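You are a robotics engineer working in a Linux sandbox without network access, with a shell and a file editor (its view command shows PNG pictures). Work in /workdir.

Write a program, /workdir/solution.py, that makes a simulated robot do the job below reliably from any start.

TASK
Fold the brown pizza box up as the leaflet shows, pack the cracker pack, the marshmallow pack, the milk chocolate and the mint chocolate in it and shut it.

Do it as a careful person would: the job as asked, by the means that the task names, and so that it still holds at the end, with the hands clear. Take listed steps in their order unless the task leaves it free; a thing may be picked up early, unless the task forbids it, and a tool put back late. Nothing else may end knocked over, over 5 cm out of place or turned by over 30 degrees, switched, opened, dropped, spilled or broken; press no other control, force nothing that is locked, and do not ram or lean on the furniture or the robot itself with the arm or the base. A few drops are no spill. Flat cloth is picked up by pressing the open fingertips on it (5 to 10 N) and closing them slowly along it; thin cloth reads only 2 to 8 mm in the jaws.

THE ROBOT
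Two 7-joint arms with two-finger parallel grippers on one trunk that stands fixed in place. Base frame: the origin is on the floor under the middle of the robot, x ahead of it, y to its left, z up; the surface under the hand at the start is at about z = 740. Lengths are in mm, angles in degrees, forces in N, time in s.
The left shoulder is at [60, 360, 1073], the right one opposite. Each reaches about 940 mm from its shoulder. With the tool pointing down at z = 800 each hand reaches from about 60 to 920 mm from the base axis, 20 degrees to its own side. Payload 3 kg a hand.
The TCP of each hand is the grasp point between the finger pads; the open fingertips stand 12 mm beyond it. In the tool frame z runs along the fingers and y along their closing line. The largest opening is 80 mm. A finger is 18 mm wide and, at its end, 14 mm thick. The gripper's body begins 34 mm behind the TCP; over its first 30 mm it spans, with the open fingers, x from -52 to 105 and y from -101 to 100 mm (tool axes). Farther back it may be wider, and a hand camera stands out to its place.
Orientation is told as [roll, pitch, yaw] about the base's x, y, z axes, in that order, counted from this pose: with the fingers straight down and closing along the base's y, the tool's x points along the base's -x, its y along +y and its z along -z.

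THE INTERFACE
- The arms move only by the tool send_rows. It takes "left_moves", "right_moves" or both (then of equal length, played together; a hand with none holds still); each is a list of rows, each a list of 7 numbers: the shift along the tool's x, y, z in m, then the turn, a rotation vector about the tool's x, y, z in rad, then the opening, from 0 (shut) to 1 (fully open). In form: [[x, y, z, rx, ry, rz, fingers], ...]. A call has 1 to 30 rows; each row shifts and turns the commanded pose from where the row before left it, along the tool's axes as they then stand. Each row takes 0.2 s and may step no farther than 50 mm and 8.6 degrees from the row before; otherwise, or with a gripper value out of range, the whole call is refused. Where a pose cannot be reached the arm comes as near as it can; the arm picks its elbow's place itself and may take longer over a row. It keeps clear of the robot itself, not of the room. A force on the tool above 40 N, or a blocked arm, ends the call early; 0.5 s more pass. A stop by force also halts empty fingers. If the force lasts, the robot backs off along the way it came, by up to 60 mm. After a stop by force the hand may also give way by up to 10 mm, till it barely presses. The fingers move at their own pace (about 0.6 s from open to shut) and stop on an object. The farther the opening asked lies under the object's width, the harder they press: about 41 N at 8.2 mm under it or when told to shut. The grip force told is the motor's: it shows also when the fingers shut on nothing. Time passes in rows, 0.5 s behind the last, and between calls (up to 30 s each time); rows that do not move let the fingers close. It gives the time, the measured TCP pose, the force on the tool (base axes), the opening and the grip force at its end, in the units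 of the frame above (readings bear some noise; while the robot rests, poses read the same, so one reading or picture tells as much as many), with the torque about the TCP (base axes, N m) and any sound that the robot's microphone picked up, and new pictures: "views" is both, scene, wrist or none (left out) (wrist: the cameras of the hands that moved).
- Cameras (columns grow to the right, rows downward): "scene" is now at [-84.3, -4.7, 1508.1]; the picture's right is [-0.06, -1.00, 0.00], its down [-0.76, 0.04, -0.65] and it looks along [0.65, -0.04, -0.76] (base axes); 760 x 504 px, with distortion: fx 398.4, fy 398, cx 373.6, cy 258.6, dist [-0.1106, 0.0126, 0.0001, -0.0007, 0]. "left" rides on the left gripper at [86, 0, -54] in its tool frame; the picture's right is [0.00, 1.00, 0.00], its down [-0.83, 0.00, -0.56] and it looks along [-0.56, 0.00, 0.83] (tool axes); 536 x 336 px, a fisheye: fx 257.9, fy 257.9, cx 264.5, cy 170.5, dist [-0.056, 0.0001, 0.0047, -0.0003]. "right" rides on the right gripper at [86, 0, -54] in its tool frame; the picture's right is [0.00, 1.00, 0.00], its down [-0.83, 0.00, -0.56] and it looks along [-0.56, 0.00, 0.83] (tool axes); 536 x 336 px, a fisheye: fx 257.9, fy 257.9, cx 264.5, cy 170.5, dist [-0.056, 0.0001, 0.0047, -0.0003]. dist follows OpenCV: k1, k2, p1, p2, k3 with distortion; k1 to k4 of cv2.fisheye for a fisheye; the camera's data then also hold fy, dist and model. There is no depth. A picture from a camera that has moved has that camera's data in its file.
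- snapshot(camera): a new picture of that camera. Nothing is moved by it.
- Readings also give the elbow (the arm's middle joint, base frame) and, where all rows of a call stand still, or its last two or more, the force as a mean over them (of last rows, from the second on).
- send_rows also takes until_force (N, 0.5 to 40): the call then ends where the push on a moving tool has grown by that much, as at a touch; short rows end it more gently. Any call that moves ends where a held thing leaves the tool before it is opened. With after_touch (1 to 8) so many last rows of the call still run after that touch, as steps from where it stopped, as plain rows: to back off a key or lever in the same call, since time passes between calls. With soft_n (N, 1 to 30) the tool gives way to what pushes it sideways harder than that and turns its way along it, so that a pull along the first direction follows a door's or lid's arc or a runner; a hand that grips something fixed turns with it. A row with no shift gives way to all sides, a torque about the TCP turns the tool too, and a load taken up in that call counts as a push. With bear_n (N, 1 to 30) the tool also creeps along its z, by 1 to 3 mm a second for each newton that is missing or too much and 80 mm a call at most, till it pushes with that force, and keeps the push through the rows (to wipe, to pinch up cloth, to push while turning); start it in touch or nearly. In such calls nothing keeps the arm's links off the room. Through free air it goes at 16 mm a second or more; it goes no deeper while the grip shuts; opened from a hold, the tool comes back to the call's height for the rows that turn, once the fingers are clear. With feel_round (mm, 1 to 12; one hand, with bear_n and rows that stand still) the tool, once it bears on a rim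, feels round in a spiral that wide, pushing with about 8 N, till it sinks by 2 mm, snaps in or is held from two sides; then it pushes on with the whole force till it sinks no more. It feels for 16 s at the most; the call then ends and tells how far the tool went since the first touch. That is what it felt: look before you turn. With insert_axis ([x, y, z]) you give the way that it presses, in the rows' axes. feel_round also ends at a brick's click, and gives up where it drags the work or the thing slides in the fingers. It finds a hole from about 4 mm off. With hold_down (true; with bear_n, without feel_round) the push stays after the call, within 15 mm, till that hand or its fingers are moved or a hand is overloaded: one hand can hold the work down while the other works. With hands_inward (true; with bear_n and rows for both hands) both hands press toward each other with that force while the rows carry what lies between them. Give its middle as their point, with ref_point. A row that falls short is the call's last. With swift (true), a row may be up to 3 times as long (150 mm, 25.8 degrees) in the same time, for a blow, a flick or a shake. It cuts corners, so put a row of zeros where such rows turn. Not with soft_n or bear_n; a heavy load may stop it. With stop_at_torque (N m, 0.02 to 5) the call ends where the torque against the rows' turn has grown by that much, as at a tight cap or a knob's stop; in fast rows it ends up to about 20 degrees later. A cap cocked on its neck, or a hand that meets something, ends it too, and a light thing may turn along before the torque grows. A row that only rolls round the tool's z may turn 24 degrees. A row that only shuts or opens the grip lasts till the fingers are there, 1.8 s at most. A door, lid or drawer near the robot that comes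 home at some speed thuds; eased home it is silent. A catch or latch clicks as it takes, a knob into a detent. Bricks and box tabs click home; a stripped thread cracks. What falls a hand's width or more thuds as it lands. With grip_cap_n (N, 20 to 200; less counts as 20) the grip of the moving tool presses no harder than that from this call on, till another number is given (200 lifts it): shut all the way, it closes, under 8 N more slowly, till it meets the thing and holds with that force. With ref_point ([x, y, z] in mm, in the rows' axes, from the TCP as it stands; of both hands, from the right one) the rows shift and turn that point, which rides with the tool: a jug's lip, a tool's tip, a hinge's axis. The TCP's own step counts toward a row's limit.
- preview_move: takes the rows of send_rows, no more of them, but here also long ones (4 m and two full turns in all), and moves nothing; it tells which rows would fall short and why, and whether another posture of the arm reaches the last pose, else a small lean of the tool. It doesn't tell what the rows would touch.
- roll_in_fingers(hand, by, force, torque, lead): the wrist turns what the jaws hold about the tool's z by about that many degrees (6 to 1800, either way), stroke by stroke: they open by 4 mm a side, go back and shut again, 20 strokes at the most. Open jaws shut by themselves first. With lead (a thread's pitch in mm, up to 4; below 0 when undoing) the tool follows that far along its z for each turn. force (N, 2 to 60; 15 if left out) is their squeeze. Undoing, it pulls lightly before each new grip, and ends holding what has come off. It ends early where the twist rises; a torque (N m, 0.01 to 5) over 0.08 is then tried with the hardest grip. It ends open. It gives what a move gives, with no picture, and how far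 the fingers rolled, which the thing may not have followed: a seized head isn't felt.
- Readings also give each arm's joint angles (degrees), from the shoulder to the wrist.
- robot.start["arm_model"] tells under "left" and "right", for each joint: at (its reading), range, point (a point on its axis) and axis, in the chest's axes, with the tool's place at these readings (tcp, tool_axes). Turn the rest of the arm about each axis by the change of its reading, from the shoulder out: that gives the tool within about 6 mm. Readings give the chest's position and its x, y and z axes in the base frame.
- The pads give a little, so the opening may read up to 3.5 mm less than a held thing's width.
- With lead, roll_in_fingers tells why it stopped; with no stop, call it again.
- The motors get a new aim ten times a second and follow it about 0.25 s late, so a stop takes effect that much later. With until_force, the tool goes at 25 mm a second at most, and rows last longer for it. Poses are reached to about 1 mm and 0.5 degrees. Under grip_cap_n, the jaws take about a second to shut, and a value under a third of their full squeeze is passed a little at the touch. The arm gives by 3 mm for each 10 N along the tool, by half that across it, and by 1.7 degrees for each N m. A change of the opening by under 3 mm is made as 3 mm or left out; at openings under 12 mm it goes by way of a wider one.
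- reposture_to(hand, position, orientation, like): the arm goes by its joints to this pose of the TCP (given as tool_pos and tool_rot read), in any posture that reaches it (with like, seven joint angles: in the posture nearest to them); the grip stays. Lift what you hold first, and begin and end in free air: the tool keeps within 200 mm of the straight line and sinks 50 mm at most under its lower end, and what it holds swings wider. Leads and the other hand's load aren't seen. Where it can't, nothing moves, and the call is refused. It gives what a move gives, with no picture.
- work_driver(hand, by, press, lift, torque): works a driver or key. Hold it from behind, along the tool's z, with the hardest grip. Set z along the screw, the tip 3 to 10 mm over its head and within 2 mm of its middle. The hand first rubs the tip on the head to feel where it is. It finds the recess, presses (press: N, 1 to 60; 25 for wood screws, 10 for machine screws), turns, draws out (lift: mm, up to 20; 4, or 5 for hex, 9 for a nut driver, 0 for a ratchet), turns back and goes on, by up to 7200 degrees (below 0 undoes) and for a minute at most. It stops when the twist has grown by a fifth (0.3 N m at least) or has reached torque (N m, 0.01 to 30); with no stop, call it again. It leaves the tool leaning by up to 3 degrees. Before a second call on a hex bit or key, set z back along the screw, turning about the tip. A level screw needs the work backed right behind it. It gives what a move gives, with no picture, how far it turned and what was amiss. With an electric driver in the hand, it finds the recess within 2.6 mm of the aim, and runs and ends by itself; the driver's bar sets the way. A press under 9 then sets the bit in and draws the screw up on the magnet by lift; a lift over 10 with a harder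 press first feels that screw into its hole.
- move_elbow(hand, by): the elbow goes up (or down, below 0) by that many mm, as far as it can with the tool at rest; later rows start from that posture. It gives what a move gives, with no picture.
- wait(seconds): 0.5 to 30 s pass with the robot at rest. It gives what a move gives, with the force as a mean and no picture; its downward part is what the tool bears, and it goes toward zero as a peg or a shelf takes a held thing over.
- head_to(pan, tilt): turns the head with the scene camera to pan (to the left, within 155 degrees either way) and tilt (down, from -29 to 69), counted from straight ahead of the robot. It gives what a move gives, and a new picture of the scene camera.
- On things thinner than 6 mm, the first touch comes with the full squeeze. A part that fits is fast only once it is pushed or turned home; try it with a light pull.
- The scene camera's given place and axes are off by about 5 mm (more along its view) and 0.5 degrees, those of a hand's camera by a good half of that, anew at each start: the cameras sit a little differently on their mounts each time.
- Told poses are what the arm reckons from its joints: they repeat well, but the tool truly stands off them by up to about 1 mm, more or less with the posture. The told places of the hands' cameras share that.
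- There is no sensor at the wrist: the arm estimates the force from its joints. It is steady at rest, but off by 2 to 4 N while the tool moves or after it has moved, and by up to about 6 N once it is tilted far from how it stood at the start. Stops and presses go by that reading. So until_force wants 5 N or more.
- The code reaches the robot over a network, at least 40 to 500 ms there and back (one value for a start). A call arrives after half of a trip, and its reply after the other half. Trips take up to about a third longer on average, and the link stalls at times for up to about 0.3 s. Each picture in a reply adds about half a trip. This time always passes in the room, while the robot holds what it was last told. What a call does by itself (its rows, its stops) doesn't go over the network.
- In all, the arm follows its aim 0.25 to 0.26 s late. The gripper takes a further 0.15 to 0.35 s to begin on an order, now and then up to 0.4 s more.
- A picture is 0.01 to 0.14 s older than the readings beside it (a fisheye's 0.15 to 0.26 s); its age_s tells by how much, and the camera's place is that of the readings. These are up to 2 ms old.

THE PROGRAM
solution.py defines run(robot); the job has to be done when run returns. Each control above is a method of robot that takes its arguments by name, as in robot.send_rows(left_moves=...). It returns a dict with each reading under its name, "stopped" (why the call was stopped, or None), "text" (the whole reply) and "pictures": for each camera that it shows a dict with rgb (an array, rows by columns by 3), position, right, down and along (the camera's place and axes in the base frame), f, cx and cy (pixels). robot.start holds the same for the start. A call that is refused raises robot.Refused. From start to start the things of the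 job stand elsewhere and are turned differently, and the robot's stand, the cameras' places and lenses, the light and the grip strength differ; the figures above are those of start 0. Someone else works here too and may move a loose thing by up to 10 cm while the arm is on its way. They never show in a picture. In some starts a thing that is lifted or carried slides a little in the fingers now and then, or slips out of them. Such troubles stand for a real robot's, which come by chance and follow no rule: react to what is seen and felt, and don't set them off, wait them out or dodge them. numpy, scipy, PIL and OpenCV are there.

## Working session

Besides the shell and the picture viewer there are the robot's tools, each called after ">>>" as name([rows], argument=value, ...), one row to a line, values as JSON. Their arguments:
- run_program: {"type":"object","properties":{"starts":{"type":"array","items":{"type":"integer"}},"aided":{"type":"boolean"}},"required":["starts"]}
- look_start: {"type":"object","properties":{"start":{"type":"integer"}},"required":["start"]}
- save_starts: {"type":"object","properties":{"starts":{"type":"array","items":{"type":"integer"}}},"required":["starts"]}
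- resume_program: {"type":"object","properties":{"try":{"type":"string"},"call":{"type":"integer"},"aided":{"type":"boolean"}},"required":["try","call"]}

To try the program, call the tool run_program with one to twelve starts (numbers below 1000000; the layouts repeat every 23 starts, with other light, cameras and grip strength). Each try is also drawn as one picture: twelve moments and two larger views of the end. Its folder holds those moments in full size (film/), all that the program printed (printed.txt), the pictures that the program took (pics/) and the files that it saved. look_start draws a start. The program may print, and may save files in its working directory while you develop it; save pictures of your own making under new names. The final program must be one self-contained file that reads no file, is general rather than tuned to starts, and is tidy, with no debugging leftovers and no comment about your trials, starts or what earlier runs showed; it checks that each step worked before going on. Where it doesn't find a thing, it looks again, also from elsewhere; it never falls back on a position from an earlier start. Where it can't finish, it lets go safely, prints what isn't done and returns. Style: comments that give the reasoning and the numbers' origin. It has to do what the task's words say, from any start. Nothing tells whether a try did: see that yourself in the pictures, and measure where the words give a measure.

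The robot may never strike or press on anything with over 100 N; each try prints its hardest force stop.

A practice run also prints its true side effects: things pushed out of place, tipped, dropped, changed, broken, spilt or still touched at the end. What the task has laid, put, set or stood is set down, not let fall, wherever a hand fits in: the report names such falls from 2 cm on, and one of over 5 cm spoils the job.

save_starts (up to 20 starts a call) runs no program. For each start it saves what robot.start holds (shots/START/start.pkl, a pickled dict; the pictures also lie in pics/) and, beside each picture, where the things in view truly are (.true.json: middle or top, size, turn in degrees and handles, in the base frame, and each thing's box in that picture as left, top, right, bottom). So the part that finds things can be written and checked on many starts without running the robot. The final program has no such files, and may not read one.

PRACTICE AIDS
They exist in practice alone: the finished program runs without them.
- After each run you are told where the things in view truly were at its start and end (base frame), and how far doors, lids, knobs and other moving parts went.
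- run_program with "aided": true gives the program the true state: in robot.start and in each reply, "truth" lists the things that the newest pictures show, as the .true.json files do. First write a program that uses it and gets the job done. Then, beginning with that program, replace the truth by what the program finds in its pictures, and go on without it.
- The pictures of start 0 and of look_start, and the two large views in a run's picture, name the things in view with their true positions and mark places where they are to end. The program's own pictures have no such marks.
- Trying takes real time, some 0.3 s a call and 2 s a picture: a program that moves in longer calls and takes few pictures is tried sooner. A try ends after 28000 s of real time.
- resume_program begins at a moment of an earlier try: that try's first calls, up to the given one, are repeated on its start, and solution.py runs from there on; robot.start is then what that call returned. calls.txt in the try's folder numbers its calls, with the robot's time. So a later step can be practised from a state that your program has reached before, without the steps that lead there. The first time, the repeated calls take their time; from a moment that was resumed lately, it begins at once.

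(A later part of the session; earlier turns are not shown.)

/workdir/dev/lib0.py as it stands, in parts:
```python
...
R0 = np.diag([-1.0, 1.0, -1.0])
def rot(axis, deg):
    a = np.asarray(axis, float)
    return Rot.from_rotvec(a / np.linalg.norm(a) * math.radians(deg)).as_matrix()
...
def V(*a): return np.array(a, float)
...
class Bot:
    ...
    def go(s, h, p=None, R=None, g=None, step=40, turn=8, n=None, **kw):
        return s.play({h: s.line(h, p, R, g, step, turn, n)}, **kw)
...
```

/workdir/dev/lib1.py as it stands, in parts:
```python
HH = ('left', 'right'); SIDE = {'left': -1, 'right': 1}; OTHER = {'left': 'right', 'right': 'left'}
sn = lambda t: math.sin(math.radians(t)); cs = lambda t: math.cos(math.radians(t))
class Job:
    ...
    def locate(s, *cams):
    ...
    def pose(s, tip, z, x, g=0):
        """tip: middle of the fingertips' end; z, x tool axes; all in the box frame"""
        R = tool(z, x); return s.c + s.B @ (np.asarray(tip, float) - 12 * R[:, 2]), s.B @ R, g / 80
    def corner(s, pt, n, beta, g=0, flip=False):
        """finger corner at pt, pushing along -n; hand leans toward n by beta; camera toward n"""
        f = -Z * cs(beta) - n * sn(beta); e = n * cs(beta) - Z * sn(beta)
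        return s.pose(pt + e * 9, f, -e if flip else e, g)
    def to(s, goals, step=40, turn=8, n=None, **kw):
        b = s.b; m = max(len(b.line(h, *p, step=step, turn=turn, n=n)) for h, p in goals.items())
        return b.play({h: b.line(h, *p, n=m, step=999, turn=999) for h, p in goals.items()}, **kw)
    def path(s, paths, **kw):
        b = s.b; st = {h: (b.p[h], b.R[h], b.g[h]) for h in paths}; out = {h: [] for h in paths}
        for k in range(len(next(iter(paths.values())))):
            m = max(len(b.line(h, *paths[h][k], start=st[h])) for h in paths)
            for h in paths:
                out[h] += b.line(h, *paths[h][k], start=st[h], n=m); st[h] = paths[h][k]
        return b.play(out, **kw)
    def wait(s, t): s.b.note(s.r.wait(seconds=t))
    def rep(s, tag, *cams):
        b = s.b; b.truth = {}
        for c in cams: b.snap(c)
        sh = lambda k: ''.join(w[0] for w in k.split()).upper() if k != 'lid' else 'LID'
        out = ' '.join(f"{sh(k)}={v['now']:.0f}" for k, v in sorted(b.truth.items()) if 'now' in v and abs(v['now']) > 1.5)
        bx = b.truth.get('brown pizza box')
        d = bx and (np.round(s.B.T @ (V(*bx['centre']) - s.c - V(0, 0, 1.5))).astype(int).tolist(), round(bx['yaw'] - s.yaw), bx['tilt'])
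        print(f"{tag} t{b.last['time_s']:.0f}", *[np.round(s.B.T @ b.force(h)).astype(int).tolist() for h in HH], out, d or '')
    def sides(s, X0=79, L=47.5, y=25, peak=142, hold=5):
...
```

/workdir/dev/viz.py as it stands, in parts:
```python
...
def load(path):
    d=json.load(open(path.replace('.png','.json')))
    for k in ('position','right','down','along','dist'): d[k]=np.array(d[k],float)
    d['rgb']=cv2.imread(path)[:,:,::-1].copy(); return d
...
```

```bash
cd /workdir; cat dev/e11.py dev/e12.py dev/e13.py; cat dev/dr.py dev/dry.py dev/mont.py; cat dev/lib0.py dev/lib1.py dev/e14.py | diff - solution.py && echo same
```

```text
LIKE = [-25, 30, 53, 133, -42, 36, -36]
def front(j):
    j.hold('right', 0, 215, 35); j.rep('hold')
    j.chain('left'); j.crease('left'); j.roll('left')
def run(robot):
    j = Job(robot); j.locate(); print(j.c, j.yaw)
    for h in HH: j.ready(h, j.corner(V(SIDE[h] * 133, 25, 90), X * SIDE[h], 0), LIKE)
    j.carry((492, -103), -90)
    j.locate('right', 'scene'); print(j.c, j.yaw)
    j.sides()
    j.ears({'right': 1, 'left': -1}); j.ears({'right': -1, 'left': 1})
    j.locate('left', 'right', 'scene'); j.rep('all', 'scene')
    j.to({'left': j.pose(V(-150, -150, 120), -Z, -X, 0)})
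    front(j)
def sounds(r): return [l for l in r['text'].split('\n') if 'sound' in l or 'click' in l or 'hear' in l]
def crease(s, h):
    u = lambda a: V(0, -cs(a), sn(a))
    def at(phi, w, i, push=0, g=0, r=22):
        return s.pose(V(0, -84, 1.5) + (47.5 - push) * u(phi) + 7 * u(phi + w) + r * u(phi + w + i), -u(phi + w + i), X * SIDE[h], g)
    s.path({h: [at(55, 2, 1, 0, 60, 75)]}); s.to({h: at(55, 2, 1, 0, 60)}, step=12); s.to({h: at(55, 2, 1)}, n=2); s.rep(f"grip {s.b.last[h + '_opening']}", h)
    K = [(55, 2, 1, 0), (82, 6, 4, 2), (82, 14, 8, 5), (80, 32, 8, 5), (62, 55, 8, 4), (40, 88, 4, 3)]
    for a, b in zip(K, K[1:]):
        s.path({h: [at(*p) for p in np.linspace(a, b, 6)[1:]]}); s.rep(b, h)
    s.wait(3)
    s.path({h: [at(*p) for p in np.linspace(K[-1], (48, 54, 0, 0), 6)[1:]]})
    s.to({h: at(48, 54, 0, 0, 30)}, n=2); s.to({h: at(48, 54, 0, 0, 30, 75)}); s.rep('rest', h, 'scene')
def roll(s, h):
    at = lambda yi, yo, z: s.pose(V(0, (yi + yo) / 2, z), -Z, X * SIDE[h], yi - yo)
    s.path({h: [at(-149, -189, 125), at(-149, -189, 80), at(-90, -130, 80)]}); s.rep('80', h)
    for a in ((-78, -118, 74), (-66, -106, 54), (-60, -100, 47), (-56, -90, 42), (-55, -88, 30), (-56, -88, 18), (-57, -87, 7), (-64, -87, 8), (-70, -87, 9), (-75, -86, 10), (-80, -82, 10)):
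        r = s.to({h: at(*a)}, step=3, n=4); s.rep(f"{a} {s.b.last[h + '_opening']}", h); print(*sounds(r), end='')
    s.to({h: at(-45, -120, 12)}, n=2); s.rep('open', h)
    s.to({h: at(-25, -105, 100)}); s.rep('rest', h, 'scene')
def run(robot):
    s = Job(robot); s.locate('left', 'scene'); h = 'left'; print(s.c, s.yaw)
    roll(s, h)
def sounds(r): return [l for l in r['text'].split('\n') if 'sound' in l or 'click' in l or 'hear' in l]
def run(robot):
    s = Job(robot); s.locate('left', 'scene'); h = 'left'; print(s.c, s.yaw)
    at = lambda yi, yo, z, a=0: s.pose(V(0, (yi + yo) / 2, z), -Z * cs(a) - Y * sn(a), X * SIDE[h], yi - yo)
    for a in ((-57, -90, 18, 8), (-57, -90, 10, 8), (-66, -89, 10, 8), (-72, -89, 10, 8), (-77, -88, 10, 8), (-82, -83, 10, 8), (-77, -88, 10, 4), (-75, -90, 10, 4), (-72, -93, 10, 0)):
        r = s.to({h: at(*a)}, step=3, n=4); s.rep(f"{a} {s.b.last[h + '_opening']}", h); print(*sounds(r), end='')
    s.to({h: at(-45, -120, 12)}, n=2); s.rep('open', h)
    s.to({h: at(-25, -105, 100)}); s.rep('rest', h, 'scene')
import sys; sys.path.insert(0,'/workdir/dev')
from dry import *
os.chdir('/tmp')
for f in ('lib0','lib1',sys.argv[1]): exec(open(f'/workdir/dev/{f}.py').read())
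Job.rep=lambda s,tag,*a: s.r.report(tag)
n=int(sys.argv[2]); tb=[t for t in json.load(open(f'/workdir/shots/{n}/pics/000_scene.true.json'))['things'] if t['name']=='brown pizza box'][0]
def loc(s,*a):
    if s.c is None: s.c=V(*tb['centre'][:2],740); s.yaw=tb['yaw']; s.B=rot(Z,s.yaw)
Job.locate=loc
q=None
if len(sys.argv)>3:
    import re,glob
    v=list(map(int,re.findall(r'-?\d+',open(glob.glob(f'/workdir/runs/{sys.argv[3]}*/joints.txt')[0]).readlines()[-1]))); q={'left':v[4:11],'right':v[14:21]}
    tb={'centre':list(map(float,sys.argv[4].split(','))),'yaw':-90}
run(Dry(n,q))
"""kinematic stand-in for the robot: min-norm IK, reports arm-arm gap, reach and joint margins"""
import sys, os, pickle; sys.path.insert(0,'/workdir/dev')
from kin import *
R0_ = np.diag([-1.0, 1.0, -1.0])
class Dry:
    class Refused(Exception): pass
    dry = True
    def __init__(s, n=17, q=None):
        st = pickle.load(open(f'/workdir/shots/{n}/start.pkl', 'rb')); s.st = st
        s.A = {h: Arm(h, st) for h in ('left', 'right')}; s.q = {h: np.array((q or {}).get(h, st[h + '_joint angles']), float) for h in s.A}
        s.cmd = {h: s.A[h].fk(s.q[h])[:2] for h in s.A}; s.g = {h: 1 for h in s.A}; s.t = 0; s.reset()
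        s.start = dict(st); s.start.update(s.reply())
    def reset(s): s.gap = (999, 0, 0, None); s.err = 0; s.marg = (999, '')
    def reply(s):
        r = dict(time_s=s.t, stopped=None, text='', pictures={})
        for h in s.A:
            p, R = s.cmd[h]
            r.update({h + '_tool_pos': list(p), h + '_tool_rot': list(Rot.from_matrix(R @ R0_.T).as_euler('xyz', degrees=True)), h + '_contact_force': [0, 0, 0], h + '_moment': [0, 0, 0], h + '_opening': s.g[h] * 80, h + '_grip_force': 0, h + '_joint angles': list(s.q[h])})
        return r
    def check(s):
        g = gap(*[s.A[h].balls(s.q[h], s.g[h] * 80) for h in s.A])
        if g[0] < s.gap[0]: s.gap = (g[0], int(g[1]), int(g[2]), [np.round(s.cmd[h][0]).astype(int).tolist() for h in s.A])
        for h in s.A:
            m = np.minimum(s.q[h] - s.A[h].lim[:, 0], s.A[h].lim[:, 1] - s.q[h])
            if m.min() < s.marg[0]: s.marg = (m.min(), h[0] + str(m.argmin() + 1))
    def send_rows(s, left_moves=None, right_moves=None, **kw):
        mv = {h: m for h, m in (('left', left_moves), ('right', right_moves)) if m}
        for k in range(len(next(iter(mv.values())))):
            for h, m in mv.items():
                p, R = s.cmd[h]; row = np.array(m[k]); p = p + R @ row[:3] * 1000; R = R @ Rot.from_rotvec(row[3:6]).as_matrix()
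                assert np.linalg.norm(row[:3]) <= 0.0501 and np.linalg.norm(row[3:6]) <= math.radians(8.6), row
                s.cmd[h] = (p, R); s.g[h] = row[6]; s.q[h], e = s.A[h].ik(p, R, s.q[h], it=8); s.err = max(s.err, e)
            s.t += 0.2; s.check()
        s.t += 0.9; return s.reply()
    def reposture_to(s, hand, position, orientation, like):
        p, R = np.array(position), Rot.from_euler('xyz', orientation, degrees=True).as_matrix() @ R0_
        like = np.array(like, float); q0 = s.q[hand]; q, e = s.A[hand].ik(p, R, like, like, 60); s.err = max(s.err, e); s.cmd[hand] = (p, R)
        for k in np.linspace(0, 1, 10): s.q[hand] = q0 + (q - q0) * k; s.check()
        s.t += 3; return s.reply()
    def wait(s, seconds): s.t += seconds; return s.reply()
    def snapshot(s, camera): r = s.reply(); r['pictures'] = {camera: None}; return r
    def report(s, tag):
        print(f'{str(tag):14.14s} t{s.t:4.0f} gap {s.gap[0]:4.0f} {s.gap[1:]} err {s.err:.0f} lim {s.marg[0]:.0f}{s.marg[1]}', *[np.round(s.q[h]).astype(int).tolist() for h in s.A]); s.reset()
import sys,glob,cv2,numpy as np
# usage: mont.py [run-prefix|last] pattern cols scale [idx...]
run=sorted(glob.glob('/workdir/runs/*'))[-1] if sys.argv[1]=='last' else sorted(glob.glob('/workdir/runs/'+sys.argv[1]+'*'))[-1]
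fs=sorted(glob.glob(run+'/'+sys.argv[2])); cols=int(sys.argv[3]); sc=float(sys.argv[4])
print(len(fs),'files')
crop=None; idx=[]
for a in sys.argv[5:]:
    if ',' in a: crop=[int(v) for v in a.split(',')]
    elif ':' in a: idx+=list(range(len(fs)))[slice(*[int(v) if v else None for v in a.split(':')])]
    else: idx.append(int(a))
if idx: fs=[fs[i] for i in idx]
ims=[]
for f in fs:
    im=cv2.imread(f)
    if crop: im=im[crop[1]:crop[3],crop[0]:crop[2]]
    if ('left' in f.split('/')[-1] or 'right' in f.split('/')[-1]) and '/pics/' in f: im=im[::-1,::-1]
    im=cv2.resize(im,None,fx=sc,fy=sc,interpolation=cv2.INTER_CUBIC if sc>1 else cv2.INTER_AREA)
    cv2.putText(im,f.split('/')[-1][:-4],(3,14),0,0.5,(0,255,255),1); ims.append(im)
H=max(i.shape[0] for i in ims); Wd=max(i.shape[1] for i in ims)
out=np.zeros((H*((len(ims)+cols-1)//cols),Wd*cols,3),np.uint8)
for k,i in enumerate(ims): out[k//cols*H:k//cols*H+i.shape[0],k%cols*Wd:k%cols*Wd+i.shape[1]]=i
cv2.imwrite('/tmp/a.png',out)
same
```

>>> resume_program(try="029_start17", call=139, aided=true)

```text
start 17: the program ran to its end; ended at 242 s after 48 calls; force stops 4, the hardest at 45 N; side effects: none; picture: runs/030_start17/film.png
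truly, at the start (base frame, mm): brown pizza box middle [447.0, -141.0, 741.0], turned -92.0 degrees; cracker pack middle [753.0, 64.0, 751.0], turned 23.0 degrees; brown pizza box inside top [449.0, -141.0, 743.0], turned -92.0 degrees; marshmallow pack middle [484.0, 157.0, 752.0], turned -56.0 degrees; milk chocolate middle [607.0, 43.0, 748.0], turned -151.0 degrees; mint chocolate middle [442.0, 52.0, 748.0], turned -12.0 degrees; brown pizza box right side middle [443.0, -244.0, 741.0], turned to 0.0 degrees (shut 90.0, open 0.0); brown pizza box right back ear middle [550.0, -248.0, 741.0], turned to 0.0 degrees (shut 90.0, open 0.0); brown pizza box back wall middle [555.0, -145.0, 741.0], turned to -0.0 degrees (shut 90.0, open 0.0); brown pizza box right front ear middle [333.0, -239.0, 741.0], turned to -0.0 degrees (shut 90.0, open 0.0); brown pizza box front wall middle [339.0, -136.0, 741.0], turned to -0.0 degrees (shut 90.0, open 0.0); brown pizza box right lid wing middle [657.0, -243.0, 741.0], turned to 0.0 degrees (shut 90.0, open 0.0); brown pizza box wall top middle [311.0, -135.0, 741.0], turned to -0.0 degrees (shut 90.0, open 0.0); brown pizza box left side middle [451.0, -38.0, 741.0], turned to 0.0 degrees (shut 90.0, open 0.0); brown pizza box lid middle [658.0, -150.0, 741.0], turned to 0.0 degrees (shut 90.0, open 0.0); brown pizza box inner wall middle [285.0, -134.0, 741.0], turned to -0.0 degrees (shut 90.0, open 0.0)
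truly, at the end (base frame, mm): brown pizza box middle [491.0, -106.0, 741.0], turned -91.0 degrees; cracker pack middle [751.0, 55.0, 751.0], turned 21.0 degrees; brown pizza box inside top [493.0, -106.0, 743.0], turned -91.0 degrees; marshmallow pack middle [484.0, 157.0, 752.0], turned -56.0 degrees; milk chocolate middle [607.0, 50.0, 748.0], turned -157.0 degrees; mint chocolate middle [442.0, 52.0, 748.0], turned -12.0 degrees; brown pizza box right side middle [490.0, -186.0, 766.0], turned to 89.0 degrees (shut 90.0, open 0.0); brown pizza box left side middle [492.0, -27.0, 766.0], turned to 89.0 degrees (shut 90.0, open 0.0); brown pizza box wall top middle [410.0, -105.0, 790.0], turned to 85.9 degrees (shut 90.0, open 0.0); brown pizza box inner wall middle [414.0, -105.0, 766.0], turned to 93.2 degrees (shut 90.0, open 0.0); brown pizza box right back ear middle [574.0, -160.0, 766.0], turned to 83.6 degrees (shut 90.0, open 0.0); brown pizza box front wall middle [407.0, -105.0, 766.0], turned to 89.4 degrees (shut 90.0, open 0.0); brown pizza box left back ear middle [574.0, -55.0, 766.0], turned to 87.0 degrees (shut 90.0, open 0.0); brown pizza box back wall middle [599.0, -108.0, 741.0], turned to -0.0 degrees (shut 90.0, open 0.0); brown pizza box right lid wing middle [704.0, -202.0, 742.0], turned to 0.2 degrees (shut 90.0, open 0.0); brown pizza box left lid wing middle [707.0, -16.0, 742.0], turned to 0.2 degrees (shut 90.0, open 0.0)
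truly, parts that move: brown pizza box right side turns from 90 (shut) to 0 (open) degrees: 0 at the start, 0 to 91 on the way, 89 at the end; brown pizza box right back ear turns from 90 (shut) to 0 (open) degrees: 0 at the start, 0 to 83.6 on the way, 83.6 at the end; brown pizza box back wall turns from 90 (shut) to 0 (open) degrees: -0 at the start, -0 to 0.4 on the way, -0 at the end; brown pizza box right front ear turns from 90 (shut) to 0 (open) degrees: -0 at the start, -0 to -0 on the way, -0 at the end; brown pizza box front wall turns from 90 (shut) to 0 (open) degrees: -0 at the start, -0 to 90.6 on the way, 89.4 at the end; brown pizza box right lid wing turns from 90 (shut) to 0 (open) degrees: 0 at the start, 0 to 0.2 on the way, 0.2 at the end; brown pizza box wall top turns from 90 (shut) to 0 (open) degrees: -0 at the start, -0 to 97.8 on the way, 85.9 at the end; brown pizza box left side turns from 90 (shut) to 0 (open) degrees: 0 at the start, 0 to 91.3 on the way, 89 at the end
[ 492.  -104.2  740. ] -89.34354830107566
press t192 [-9, -3, 25] [0, 0, -1] FW=91 IW=94 LFE=91 LS=89 RBE=84 RS=89 WT=85 ([0, 1, 0], 0, 0)
['heard: click, click']
rest t193 [0, -1, 1] [0, 1, -2] FW=89 IW=93 LFE=90 LS=89 RBE=84 RS=89 WT=86 ([0, 0, 0], 0, 0)
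   SHORT 21 []
   STOP row 3 (left hand): F passed its limit at 42 N (); the commanded pose is now the measured one 
   SHORT 15 []
   STOP row 8 (left hand): F passed its limit at 40 N (); the commanded pose is now the measured one 
lift t206 [-1, 0, 6] [0, 0, -1] LBE=87 LS=89 RBE=84 RS=89 ([0, 1, 0], 0, 0)
60 t212 [-2, 0, 0] [0, -1, -1] LBE=87 LS=89 RBE=84 RS=89 ([2, 0, 0], -2, 0)
   SHORT 16 []
   STOP row 2 (left hand): F passed its limit at 45 N (); the commanded pose is now the measured one 
sides t218 [-1, -1, 5] [1, 0, -1] LBE=87 LS=89 RBE=84 RS=89 ([2, 0, 0], -2, 0)
rest t222 [-3, 1, 1] [1, -1, 0] LBE=87 LS=89 RBE=84 RS=89 ([2, 0, 0], -2, 0)
   STOP row 2 (right hand): F passed its limit at 40 N (); the commanded pose is now the measured one 
grip t227 [-6, 0, 6] [6, 0, 6] LBE=87 LS=89 RBE=84 RS=89 ([2, 0, 0], -2, 0)
(40, 5) t230 [-1, 0, 1] [0, 1, -3] LBE=87 LS=89 RBE=84 RS=89 WT=86 ([2, 0, 0], -2, 0)
(88, 10) t234 [-1, 0, -1] [1, 0, -2] FW=89 IW=93 LBE=87 LS=89 RBE=84 RS=89 WT=86 ([2, 0, 0], -2, 0)
(88, 50) t236 [0, -1, 0] [1, 0, 0] FW=89 IW=93 LBE=87 LS=89 RBE=84 RS=89 WT=86 ([2, 0, 0], -2, 0)
(88, 68) t240 [-2, -1, 1] [0, -1, -2] FW=89 IW=93 LBE=87 LS=89 RBE=84 RS=89 WT=86 ([2, 0, 0], -2, 0)
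rest t242 [-2, -1, 1] [1, 0, -2] FW=89 IW=93 LBE=87 LS=89 RBE=84 RS=89 WT=86 ([2, 0, 0], -2, 0)
```

View /workdir/runs/030_start17/film.png

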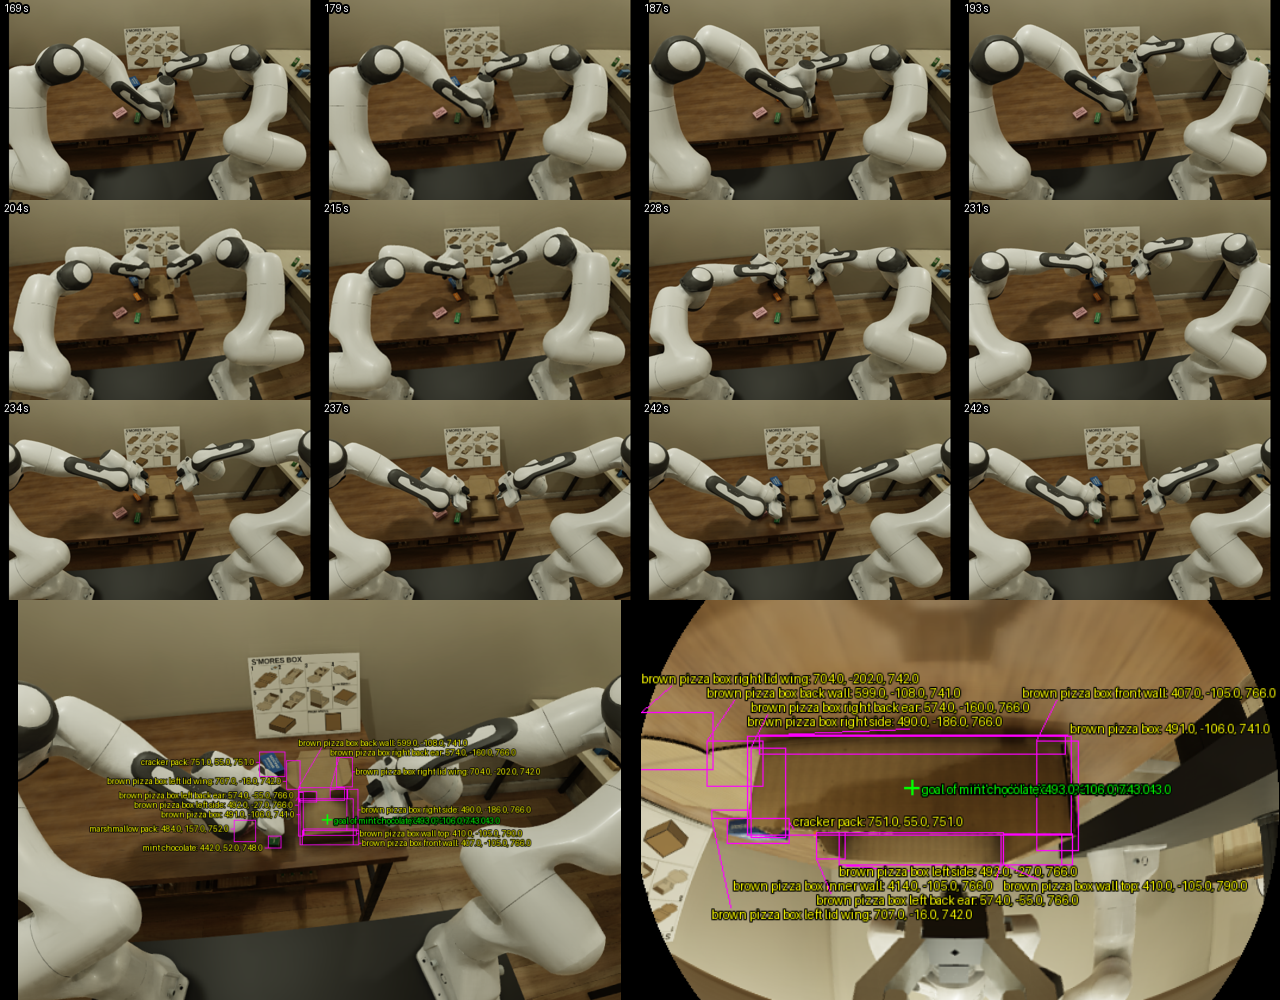

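```bash
cd /workdir; cat runs/030_start17/joints.txt | head -30; cat runs/030_start17/calls.txt | sed -n 139,175p | cut -c1-200
```

```text
187 [429, -104, 850] [5, 38, 47, 116, -40, 44, -12] [710, -110, 758] [-25, 68, 47, 95, -16, 30, -78]
189 [429, -104, 850] [6, 38, 47, 116, -40, 44, -12] [710, -170, 857] [-37, 56, 54, 102, -13, 37, -79]
190 [411, -105, 808] [10, 41, 43, 117, -44, 40, -8] [710, -170, 857] [-37, 56, 54, 102, -13, 37, -79]
192 [413, -104, 803] [11, 41, 42, 116, -45, 39, -7] [710, -169, 857] [-37, 56, 54, 102, -13, 37, -79]
193 [411, -105, 852] [6, 36, 48, 118, -40, 43, -10] [710, -170, 857] [-37, 56, 54, 102, -13, 37, -79]
196 [716, 26, 843] [0, 57, 39, 76, -38, 59, -45] [719, -229, 842] [-18, 44, 33, 97, -31, 48, -61]
197 [717, 25, 815] [5, 60, 35, 71, -40, 63, -43] [720, -228, 813] [-12, 47, 29, 95, -36, 49, -57]
198 [717, 23, 774] [7, 65, 32, 69, -41, 60, -42] [719, -228, 760] [-10, 52, 26, 93, -38, 46, -55]
200 [718, 23, 774] [6, 66, 34, 68, -43, 61, -42] [719, -226, 753] [-10, 53, 25, 92, -38, 45, -55]
201 [719, 22, 774] [6, 66, 34, 68, -43, 61, -42] [720, -226, 753] [-10, 53, 25, 92, -38, 45, -55]
204 [720, 21, 774] [6, 66, 34, 68, -42, 60, -42] [718, -221, 760] [-9, 52, 26, 92, -38, 46, -55]
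206 [722, 20, 774] [7, 66, 34, 67, -42, 62, -42] [719, -221, 760] [-9, 52, 26, 92, -38, 46, -55]
212 [716, -3, 784] [9, 66, 34, 64, -41, 64, -42] [718, -200, 785] [-8, 50, 27, 92, -37, 48, -54]
214 [716, 17, 774] [3, 65, 36, 73, -40, 55, -44] [718, -224, 768] [-14, 52, 29, 95, -34, 42, -59]
215 [716, 29, 774] [2, 64, 36, 75, -40, 54, -44] [719, -233, 773] [-15, 51, 29, 95, -34, 43, -60]
216 [718, 27, 774] [2, 64, 35, 73, -40, 54, -44] [718, -228, 759] [-14, 53, 28, 94, -34, 42, -59]
217 [722, 18, 774] [4, 65, 35, 71, -40, 55, -44] [719, -225, 759] [-13, 53, 28, 94, -34, 42, -59]
218 [722, 18, 774] [4, 65, 35, 72, -40, 55, -44] [719, -225, 759] [-13, 53, 28, 94, -34, 42, -59]
221 [717, 10, 774] [5, 65, 35, 71, -39, 55, -44] [719, -214, 769] [-13, 52, 29, 94, -33, 43, -59]
222 [715, 23, 841] [1, 57, 37, 77, -36, 58, -45] [719, -225, 842] [-16, 44, 32, 97, -29, 48, -62]
224 [741, 39, 812] [-23, 74, 57, 84, -24, 35, -69] [746, -241, 813] [-39, 65, 52, 92, -9, 43, -92]
225 [745, 14, 775] [-18, 79, 55, 78, -24, 33, -71] [745, -218, 763] [-35, 70, 49, 89, -10, 39, -92]
227 [744, -10, 762] [-13, 80, 53, 74, -24, 34, -69] [745, -190, 761] [-31, 70, 48, 88, -10, 38, -90]
230 [687, -14, 871] [-22, 64, 58, 97, -23, 29, -61] [688, -189, 869] [-44, 55, 58, 108, -6, 36, -87]
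234 [546, -16, 911] [-34, 49, 66, 127, -24, 14, -51] [547, -192, 910] [-68, 42, 76, 140, -2, 26, -87]
236 [478, -17, 865] [-30, 46, 60, 138, -26, 1, -48] [479, -193, 863] [-70, 43, 74, 152, -4, 16, -89]
240 [461, -17, 831] [-24, 48, 53, 139, -27, -4, -48] [462, -193, 829] [-66, 45, 67, 153, -5, 10, -91]
242 [460, 11, 831] [-30, 48, 55, 142, -29, -4, -50] [462, -222, 829] [-71, 45, 68, 154, -6, 14, -94]
139 187.1 s snapshot
140 187.2 s snapshot
141 187.3 s snapshot
142 188.6 s send_rows
143 190.2 s send_rows
144 192.2 s send_rows
145 192.3 s snapshot
146 193.3 s send_rows
147 193.4 s snapshot
148 193.5 s snapshot
149 195.9 s send_rows
150 196.7 s send_rows
151 197.6 s send_rows
152 199.9 s send_rows
153 200.9 s send_rows
154 203.7 s send_rows
155 205.8 s send_rows
156 205.8 s snapshot
157 211.8 s send_rows
158 211.9 s snapshot
159 213.7 s send_rows
160 214.6 s send_rows
161 215.8 s send_rows
162 216.7 s send_rows
163 218.3 s wait
164 218.4 s snapshot
165 220.8 s send_rows
166 221.9 s send_rows
167 222.0 s snapshot
168 223.7 s send_rows
169 225.0 s send_rows
170 227.3 s send_rows
171 227.4 s snapshot
172 227.6 s snapshot
173 230.5 s send_rows
174 230.6 s snapshot
175 230.7 s snapshot
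```

```bash
cd /workdir
cat >> dev/lib1.py <<'E'
    def grasp_pose(s, h, c, yaw, z, g):
        """tool down at table point c, tip at height z, tool x along yaw (either way round, nearest to straight)"""
        az = math.degrees(math.atan2(c[1] + SIDE[h] * 360, c[0] - 60)); mid = az + SIDE[h] * 30
        yaw = (yaw - mid + 90) % 180 - 90 + mid
        return V(c[0], c[1], 740 + z + 12), rot(Z, yaw) @ R0, g / 80
    def pick(s, h, name):
        t = s.things[name]; c, yaw = t['centre'], t['yaw']; w = PACKS[name][1]
        at = lambda z, g: s.grasp_pose(h, c, yaw, z, g)
        s.path({h: [at(100, 80)]}); s.to({h: at(6, 80)}, step=20); s.to({h: at(6, w - 5)}, n=2, grip_cap_n=20); print('   grip', name, s.b.last[h + '_opening'], s.b.last[h + '_grip_force'])
        s.to({h: at(100, w - 5)}, step=25)
    def put(s, h, name, c, yaw, z=0):
        w = PACKS[name][1]; at = lambda dz, g: s.grasp_pose(h, c, yaw, z + 6 + dz, g)
        s.path({h: [at(95 - z, w - 5)]}); s.to({h: at(8, w - 5)}, step=20); s.to({h: at(0, w - 5)}, step=4); s.to({h: at(0, w + 6)}, n=2); s.rep('put ' + name)
        s.to({h: at(95 - z, w + 6)}, step=25, grip_cap_n=200)
PACKS = {'cracker pack': (105, 55, 22), 'marshmallow pack': (75, 52, 24), 'milk chocolate': (70, 30, 16), 'mint chocolate': (70, 30, 16)}
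E
python3 - <<'E'
import json
t=json.load(open('/workdir/shots/17/pics/000_scene.true.json'))['things']
for x in t:
    if 'box' not in x['name']: print(x)
E
```

```text
{'name': 'cracker pack', 'centre': [753.0, 64.0, 751.0], 'size': [105.0, 55.0, 22.0], 'yaw': 23.0, 'tilt': 0, 'foot_top_z': [740.0, 762.0], 'box': [300, 191, 333, 224]}
{'name': 'marshmallow pack', 'centre': [484.0, 157.0, 752.0], 'size': [75.0, 52.0, 24.0], 'yaw': -56.0, 'tilt': 0, 'foot_top_z': [740.0, 764.0], 'box': [260, 269, 299, 304]}
{'name': 'milk chocolate', 'centre': [607.0, 43.0, 748.0], 'size': [70.0, 30.0, 16.0], 'yaw': -151.0, 'tilt': 0, 'foot_top_z': [740.0, 756.0], 'box': [314, 233, 338, 258]}
{'name': 'mint chocolate', 'centre': [442.0, 52.0, 748.0], 'size': [70.0, 30.0, 16.0], 'yaw': -12.0, 'tilt': 0, 'foot_top_z': [740.0, 756.0], 'box': [315, 283, 333, 312]}
```

```bash
cd /workdir; cat > dev/e15.py <<'E'
def sounds(r): return [l for l in r['text'].split('\n') if 'sound' in l or 'click' in l or 'hear' in l]
def lid_point(a, b, d, r):
    """point d along the lid from its hinge, r off its inner side; back wall at a, lid crease at b"""
    e = a + b
    return 84 + 49 * cs(a) + d * cs(e) - r * sn(e), 1.5 + 49 * sn(a) + d * sn(e) + r * cs(e)
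def run(robot):
    s = Job(robot); s.locate('left', 'scene'); b = s.b; print(s.c, s.yaw)
    b.go('right', b.p['right'] + V(-100, -150, 50))
    s.things = {'cracker pack': dict(centre=[753, 64], yaw=23), 'marshmallow pack': dict(centre=[484, 157], yaw=-56), 'milk chocolate': dict(centre=[607, 50], yaw=-157), 'mint chocolate': dict(centre=[442, 52], yaw=-12)}
    for name, x, y, a, z in (('cracker pack', 0, 41.5, 0, 3), ('marshmallow pack', 0, -26.5, 90, 3), ('milk chocolate', 0, 41.5, 0, 25), ('mint chocolate', 0, -26.5, 90, 27)):
        s.pick('left', name); s.put('left', name, s.c + s.B @ V(x, y, 0), s.yaw + a, z)
    s.to({h: s.corner(V(SIDE[h] * 119, 227, 90), X * SIDE[h], 0) for h in HH})
    s.locate('scene'); print(s.c, s.yaw)
    s.sides(74.5, 40, 227, 102, 1)
E
cat dev/lib0.py dev/lib1.py dev/e15.py > solution.py; python3 dev/dr.py e15 17 030 492,-104 2>&1 | tail -12
```

```text
put cracker pa t  19 gap  219 (0, 17, [[534, -104, 819], [357, -365, 880]]) err 0 lim 7r4 [28, 48, 18, 98, -22, 38, -33] [-129, 43, 93, 167, -13, 39, -106]
   grip marshmallow pack 47.0 0
put marshmallo t  35 gap  148 (0, 17, [[465, -104, 819], [357, -365, 880]]) err 0 lim 7r4 [40, 41, 9, 110, -12, 30, 56] [-129, 43, 93, 167, -13, 39, -106]
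   grip milk chocolate 25.0 0
put milk choco t  52 gap  148 (1, 17, [[465, -104, 807], [357, -365, 880]]) err 0 lim 7r4 [23, 47, 23, 98, -26, 40, -30] [-129, 43, 93, 167, -13, 39, -106]
   grip mint chocolate 25.0 0
put mint choco t  67 gap  148 (0, 17, [[465, -104, 813], [357, -365, 880]]) err 0 lim 7r4 [36, 38, 13, 111, -14, 33, 58] [-129, 43, 93, 167, -13, 39, -106]
[ 492. -104.  740.] -90
lift           t  82 gap   89 (16, 16, [[719, 14, 761], [719, -222, 761]]) err 0 lim 7r4 [15, 64, 21, 66, -29, 57, -48] [-10, 52, 26, 92, -38, 46, -54]
60             t  87 gap   51 (16, 16, [[719, -6, 785], [719, -202, 785]]) err 0 lim 34l2 [17, 64, 22, 64, -29, 61, -47] [-9, 50, 27, 92, -37, 48, -54]
sides          t  98 gap   60 (10, 10, [[719, -19, 782], [719, -189, 782]]) err 0 lim 35l2 [12, 64, 27, 68, -25, 52, -50] [-14, 53, 33, 94, -32, 42, -59]
rest           t 102 gap   60 (10, 10, [[719, -20, 782], [719, -188, 782]]) err 0 lim 35l2 [9, 54, 26, 75, -25, 56, -50] [-17, 44, 33, 97, -31, 48, -61]
```

>>> resume_program(try="030_start17", call=148, aided=true)

```text
start 17: the program ran to its end; ended at 290 s after 59 calls; force stops 0; side effects: none; picture: runs/031_start17/film.png
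truly, at the start (base frame, mm): brown pizza box middle [447.0, -141.0, 741.0], turned -92.0 degrees; cracker pack middle [753.0, 64.0, 751.0], turned 23.0 degrees; brown pizza box inside top [449.0, -141.0, 743.0], turned -92.0 degrees; marshmallow pack middle [484.0, 157.0, 752.0], turned -56.0 degrees; milk chocolate middle [607.0, 43.0, 748.0], turned -151.0 degrees; mint chocolate middle [442.0, 52.0, 748.0], turned -12.0 degrees; brown pizza box right side middle [443.0, -244.0, 741.0], turned to 0.0 degrees (shut 90.0, open 0.0); brown pizza box right back ear middle [550.0, -248.0, 741.0], turned to 0.0 degrees (shut 90.0, open 0.0); brown pizza box back wall middle [555.0, -145.0, 741.0], turned to -0.0 degrees (shut 90.0, open 0.0); brown pizza box right front ear middle [333.0, -239.0, 741.0], turned to -0.0 degrees (shut 90.0, open 0.0); brown pizza box front wall middle [339.0, -136.0, 741.0], turned to -0.0 degrees (shut 90.0, open 0.0); brown pizza box right lid wing middle [657.0, -243.0, 741.0], turned to 0.0 degrees (shut 90.0, open 0.0); brown pizza box wall top middle [311.0, -135.0, 741.0], turned to -0.0 degrees (shut 90.0, open 0.0); brown pizza box left side middle [451.0, -38.0, 741.0], turned to 0.0 degrees (shut 90.0, open 0.0); brown pizza box lid middle [658.0, -150.0, 741.0], turned to 0.0 degrees (shut 90.0, open 0.0); brown pizza box inner wall middle [285.0, -134.0, 741.0], turned to -0.0 degrees (shut 90.0, open 0.0)
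truly, at the end (base frame, mm): brown pizza box middle [494.0, -103.0, 741.0], turned -90.0 degrees; cracker pack middle [533.0, -104.0, 754.0], turned -92.0 degrees; brown pizza box inside top [495.0, -103.0, 743.0], turned -90.0 degrees; marshmallow pack middle [466.0, -103.0, 755.0], turned 0.0 degrees; milk chocolate middle [534.0, -104.0, 773.0], turned 90.0 degrees; mint chocolate middle [467.0, -103.0, 775.0], turned 0.0 degrees; brown pizza box right lid wing middle [708.0, -188.0, 756.0], turned to 53.8 degrees (shut 90.0, open 0.0); brown pizza box left lid wing middle [708.0, -17.0, 756.0], turned to 51.9 degrees (shut 90.0, open 0.0); brown pizza box lid middle [705.0, -103.0, 741.0], turned to -0.0 degrees (shut 90.0, open 0.0); brown pizza box right back ear middle [577.0, -156.0, 766.0], turned to 83.6 degrees (shut 90.0, open 0.0); brown pizza box left back ear middle [576.0, -51.0, 766.0], turned to 87.0 degrees (shut 90.0, open 0.0); brown pizza box lid flap middle [803.0, -103.0, 742.0], turned to 0.1 degrees (shut 90.0, open 0.0); brown pizza box back wall middle [602.0, -103.0, 741.0], turned to 0.0 degrees (shut 90.0, open 0.0); brown pizza box left side middle [494.0, -24.0, 766.0], turned to 89.0 degrees (shut 90.0, open 0.0); brown pizza box right side middle [494.0, -183.0, 766.0], turned to 89.0 degrees (shut 90.0, open 0.0); leaflet middle [1014.0, -95.0, 873.0], turned -90.0 degrees
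truly, parts that move: brown pizza box right side turns from 90 (shut) to 0 (open) degrees: 0 at the start, 0 to 89 on the way, 89 at the end; brown pizza box right back ear turns from 90 (shut) to 0 (open) degrees: 0 at the start, 0 to 83.6 on the way, 83.6 at the end; brown pizza box back wall turns from 90 (shut) to 0 (open) degrees: -0 at the start, -0 to 2.2 on the way, 0 at the end; brown pizza box right front ear turns from 90 (shut) to 0 (open) degrees: -0 at the start, -0 to -0 on the way, -0 at the end; brown pizza box front wall turns from 90 (shut) to 0 (open) degrees: -0 at the start, -0 to 90.6 on the way, 89.4 at the end; brown pizza box right lid wing turns from 90 (shut) to 0 (open) degrees: 0 at the start, 0 to 100.6 on the way, 53.8 at the end; brown pizza box wall top turns from 90 (shut) to 0 (open) degrees: -0 at the start, -0 to 85.9 on the way, 85.9 at the end; brown pizza box left side turns from 90 (shut) to 0 (open) degrees: 0 at the start, 0 to 89 on the way, 89 at the end
[ 490.7 -104.   740. ] -89.28679304263386
   grip cracker pack 54.8 10.7
put cracker pack t211 [-2, 0, 0] [0, 0, -1]  
   grip marshmallow pack 51.3 10.1
put marshmallow pack t226 [-1, 0, 0] [1, 0, -1]  
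   grip milk chocolate 29.3 21.2
put milk chocolate t242 [-3, 0, 2] [0, -1, 0]  
   grip mint chocolate 29.3 21.4
put mint chocolate t256 [-1, -1, 0] [1, 0, -2]  
[ 490.6 -104.1  740. ] -89.39473689105701
lift t271 [-11, -2, 1] [10, 0, -1] BW=2 LBE=87 LS=89 RBE=84 RLW=2 RS=89 ([0, 2, 0], -1, 0)
60 t276 [-1, -1, 1] [0, -1, -2] LBE=87 LLW=13 LS=89 RBE=84 RLW=13 RS=89 ([-1, 3, 0], -1, 0)
sides t286 [-5, 0, 1] [5, 1, 1] LBE=87 LLW=98 LS=89 RBE=84 RLW=101 RS=89 ([-1, 3, 0], -1, 0)
rest t290 [-3, 0, 0] [0, 0, -1] LBE=87 LLW=52 LS=89 RBE=84 RLW=54 RS=89 ([-1, 3, 0], -1, 0)
```

```bash
cd /workdir
cat > dev/e16.py <<'E'
def clamp(s, h, x=0, dy=0):
    at = lambda z, g: s.pose(V(x, -80.5, z), -Z, X * SIDE[h], g)
    s.path({h: [at(90, 36)]}); s.to({h: at(10, 36)}, step=15); s.to({h: at(10, 0)}, n=2); s.rep(f"clamp {s.b.last[h + '_opening']}", h)
    if dy: s.c = s.c + s.B @ V(0, dy, 0); s.to({h: at(10, 0)}, step=8)
def flap(s, h, X0=292, L=40, peak=170, hold=5):
    sc = lambda x, z, beta: s.corner(V(0, x, z), Y, beta, flip=True)
    one = lambda *a, **k: s.to({h: sc(*a)}, **k)
    seq = lambda L: s.path({h: [sc(*a) for a in L]})
    G = -6; E = X0 + L
    one(E + 5.5, 90, G); one(E + 5.5, 8, G); one(E + 4.5, 0.6, G, step=1.5)
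    one(E - 4, 0.6, G, step=0.7); s.rep('touch', h); one(E - 4, 7, G, step=1.5); s.rep('up', h); one(E - 9, 8, G, step=1); s.rep('lift', h)
    def edge(t, dx, dz): return X0 + L * cs(t) + 1.5 * sn(t) - dx, 1.5 + L * sn(t) - 1.5 * cs(t) - dz
    seq([(X0 + (L - 6.5) * cs(t) - 4 * (41 - t) / 31, 1 + (L - 6.5) * sn(t), G) for t in np.arange(12, 41, 2)]); s.rep('40', h)
    seq([(*edge(t, 5, 3.5), G) for t in np.arange(42, 61, 3)]); s.rep('60', h)
    seq([(*edge(t, -2, 3.5), 0) for t in np.arange(56, 25, -6)]); one(E + 8.5, 20, 0, step=6); s.rep('rest', h)
    def face(t, r): return X0 + r * cs(t) + 1.5 * sn(t), 1.5 + r * sn(t) - 1.5 * cs(t)
    def at(t): return (*(edge(t, 0, 11.5) if t < 90 else face(t, L - 11.5)), max(0, min(20, (t - 90) * 0.4, 178 - t)))
    one(E + 3.5, at(26)[1], 0, step=6)
    seq([at(t) for t in np.arange(26, 91, 4)]); s.rep('90', h)
    seq([at(t) for t in np.arange(94, peak + 1, 4)]); s.wait(hold); s.rep('peak', h)
    seq([at(t) for t in np.arange(peak - 2, 0.5 * peak, -8)]); one(X0 + 15, 90, 0); s.rep('rest', h)
def run(robot):
    s = Job(robot); s.locate('left', 'scene'); b = s.b; print(s.c, s.yaw)
    b.go('right', b.p['right'] + V(-50, -150, 50))
    s.things = {'cracker pack': dict(centre=[753, 64], yaw=23), 'milk chocolate': dict(centre=[607, 50], yaw=-157)}
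    for name, x, y in (('cracker pack', 760, 230), ('milk chocolate', 620, 230)):
        s.pick('left', name); s.put('left', name, V(x, y), 0)
    s.to({h: s.corner(V(SIDE[h] * 119, 227, 90), X * SIDE[h], 0) for h in HH})
    s.locate('scene'); print(s.c, s.yaw)
    s.sides(74.5, 40, 227, 102, 1)
    s.locate('scene', 'left'); print(s.c, s.yaw)
    clamp(s, 'left', 0, -30); s.locate('scene', 'left'); print(s.c, s.yaw)
    flap(s, 'right')
E
cat dev/lib0.py dev/lib1.py dev/e16.py > solution.py; python3 dev/dr.py e16 17 030 492,-104 2>&1 | tail -14
```

```text
sides          t  64 gap   60 (10, 10, [[719, -19, 782], [719, -189, 782]]) err 0 lim 37l2 [17, 62, 19, 68, -16, 50, -54] [-15, 53, 33, 94, -32, 43, -58]
rest           t  68 gap   60 (10, 10, [[719, -20, 782], [719, -188, 782]]) err 0 lim 37l2 [15, 52, 17, 76, -17, 55, -54] [-18, 44, 34, 97, -32, 49, -60]
[ 492. -104.  740.] -90
clamp 0.0      t  74 gap   76 (15, 23, [[514, -63, 842], [719, -228, 842]]) err 0 lim 52l2 [33, 38, 18, 117, -24, 28, -21] [-18, 44, 34, 97, -32, 49, -60]
[ 462. -104.  740.] -90
touch          t  86 gap   83 (16, 29, [[381, -104, 762], [806, -104, 753]]) err 0 lim 30r2 [35, 36, 18, 121, -24, 26, -18] [10, 67, 14, 63, -20, 47, 29]
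up             t  87 gap   93 (16, 29, [[381, -104, 762], [798, -104, 755]]) err 0 lim 32r2 [35, 36, 18, 121, -24, 26, -18] [10, 66, 14, 63, -20, 47, 29]
lift           t  90 gap   96 (16, 29, [[381, -104, 762], [797, -104, 760]]) err 0 lim 33r2 [35, 36, 18, 121, -24, 26, -18] [10, 65, 14, 65, -20, 46, 29]
40             t  93 gap   96 (16, 25, [[381, -104, 762], [791, -104, 761]]) err 0 lim 35r2 [35, 36, 18, 121, -24, 26, -18] [10, 62, 15, 69, -20, 46, 30]
60             t  96 gap   95 (16, 25, [[381, -104, 762], [778, -104, 785]]) err 0 lim 37r2 [35, 36, 18, 121, -24, 26, -18] [9, 59, 15, 73, -20, 45, 30]
rest           t  99 gap   60 (16, 29, [[381, -104, 762], [812, -104, 772]]) err 0 lim 24r2 [35, 36, 18, 121, -24, 26, -18] [12, 75, 16, 43, -17, 64, 24]
90             t 105 gap   61 (16, 29, [[381, -104, 762], [810, -104, 767]]) err 0 lim 24r2 [35, 36, 18, 121, -24, 26, -18] [9, 60, 16, 71, -18, 52, 28]
peak           t 115 gap   35 (16, 29, [[381, -104, 762], [745, -104, 768]]) err 0 lim 16r2 [35, 36, 18, 121, -24, 26, -18] [7, 62, 19, 69, -17, 59, 27]
rest           t 119 gap   42 (16, 29, [[381, -104, 762], [744, -104, 768]]) err 0 lim 18r2 [35, 36, 18, 121, -24, 26, -18] [7, 57, 19, 67, -19, 59, 28]
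```

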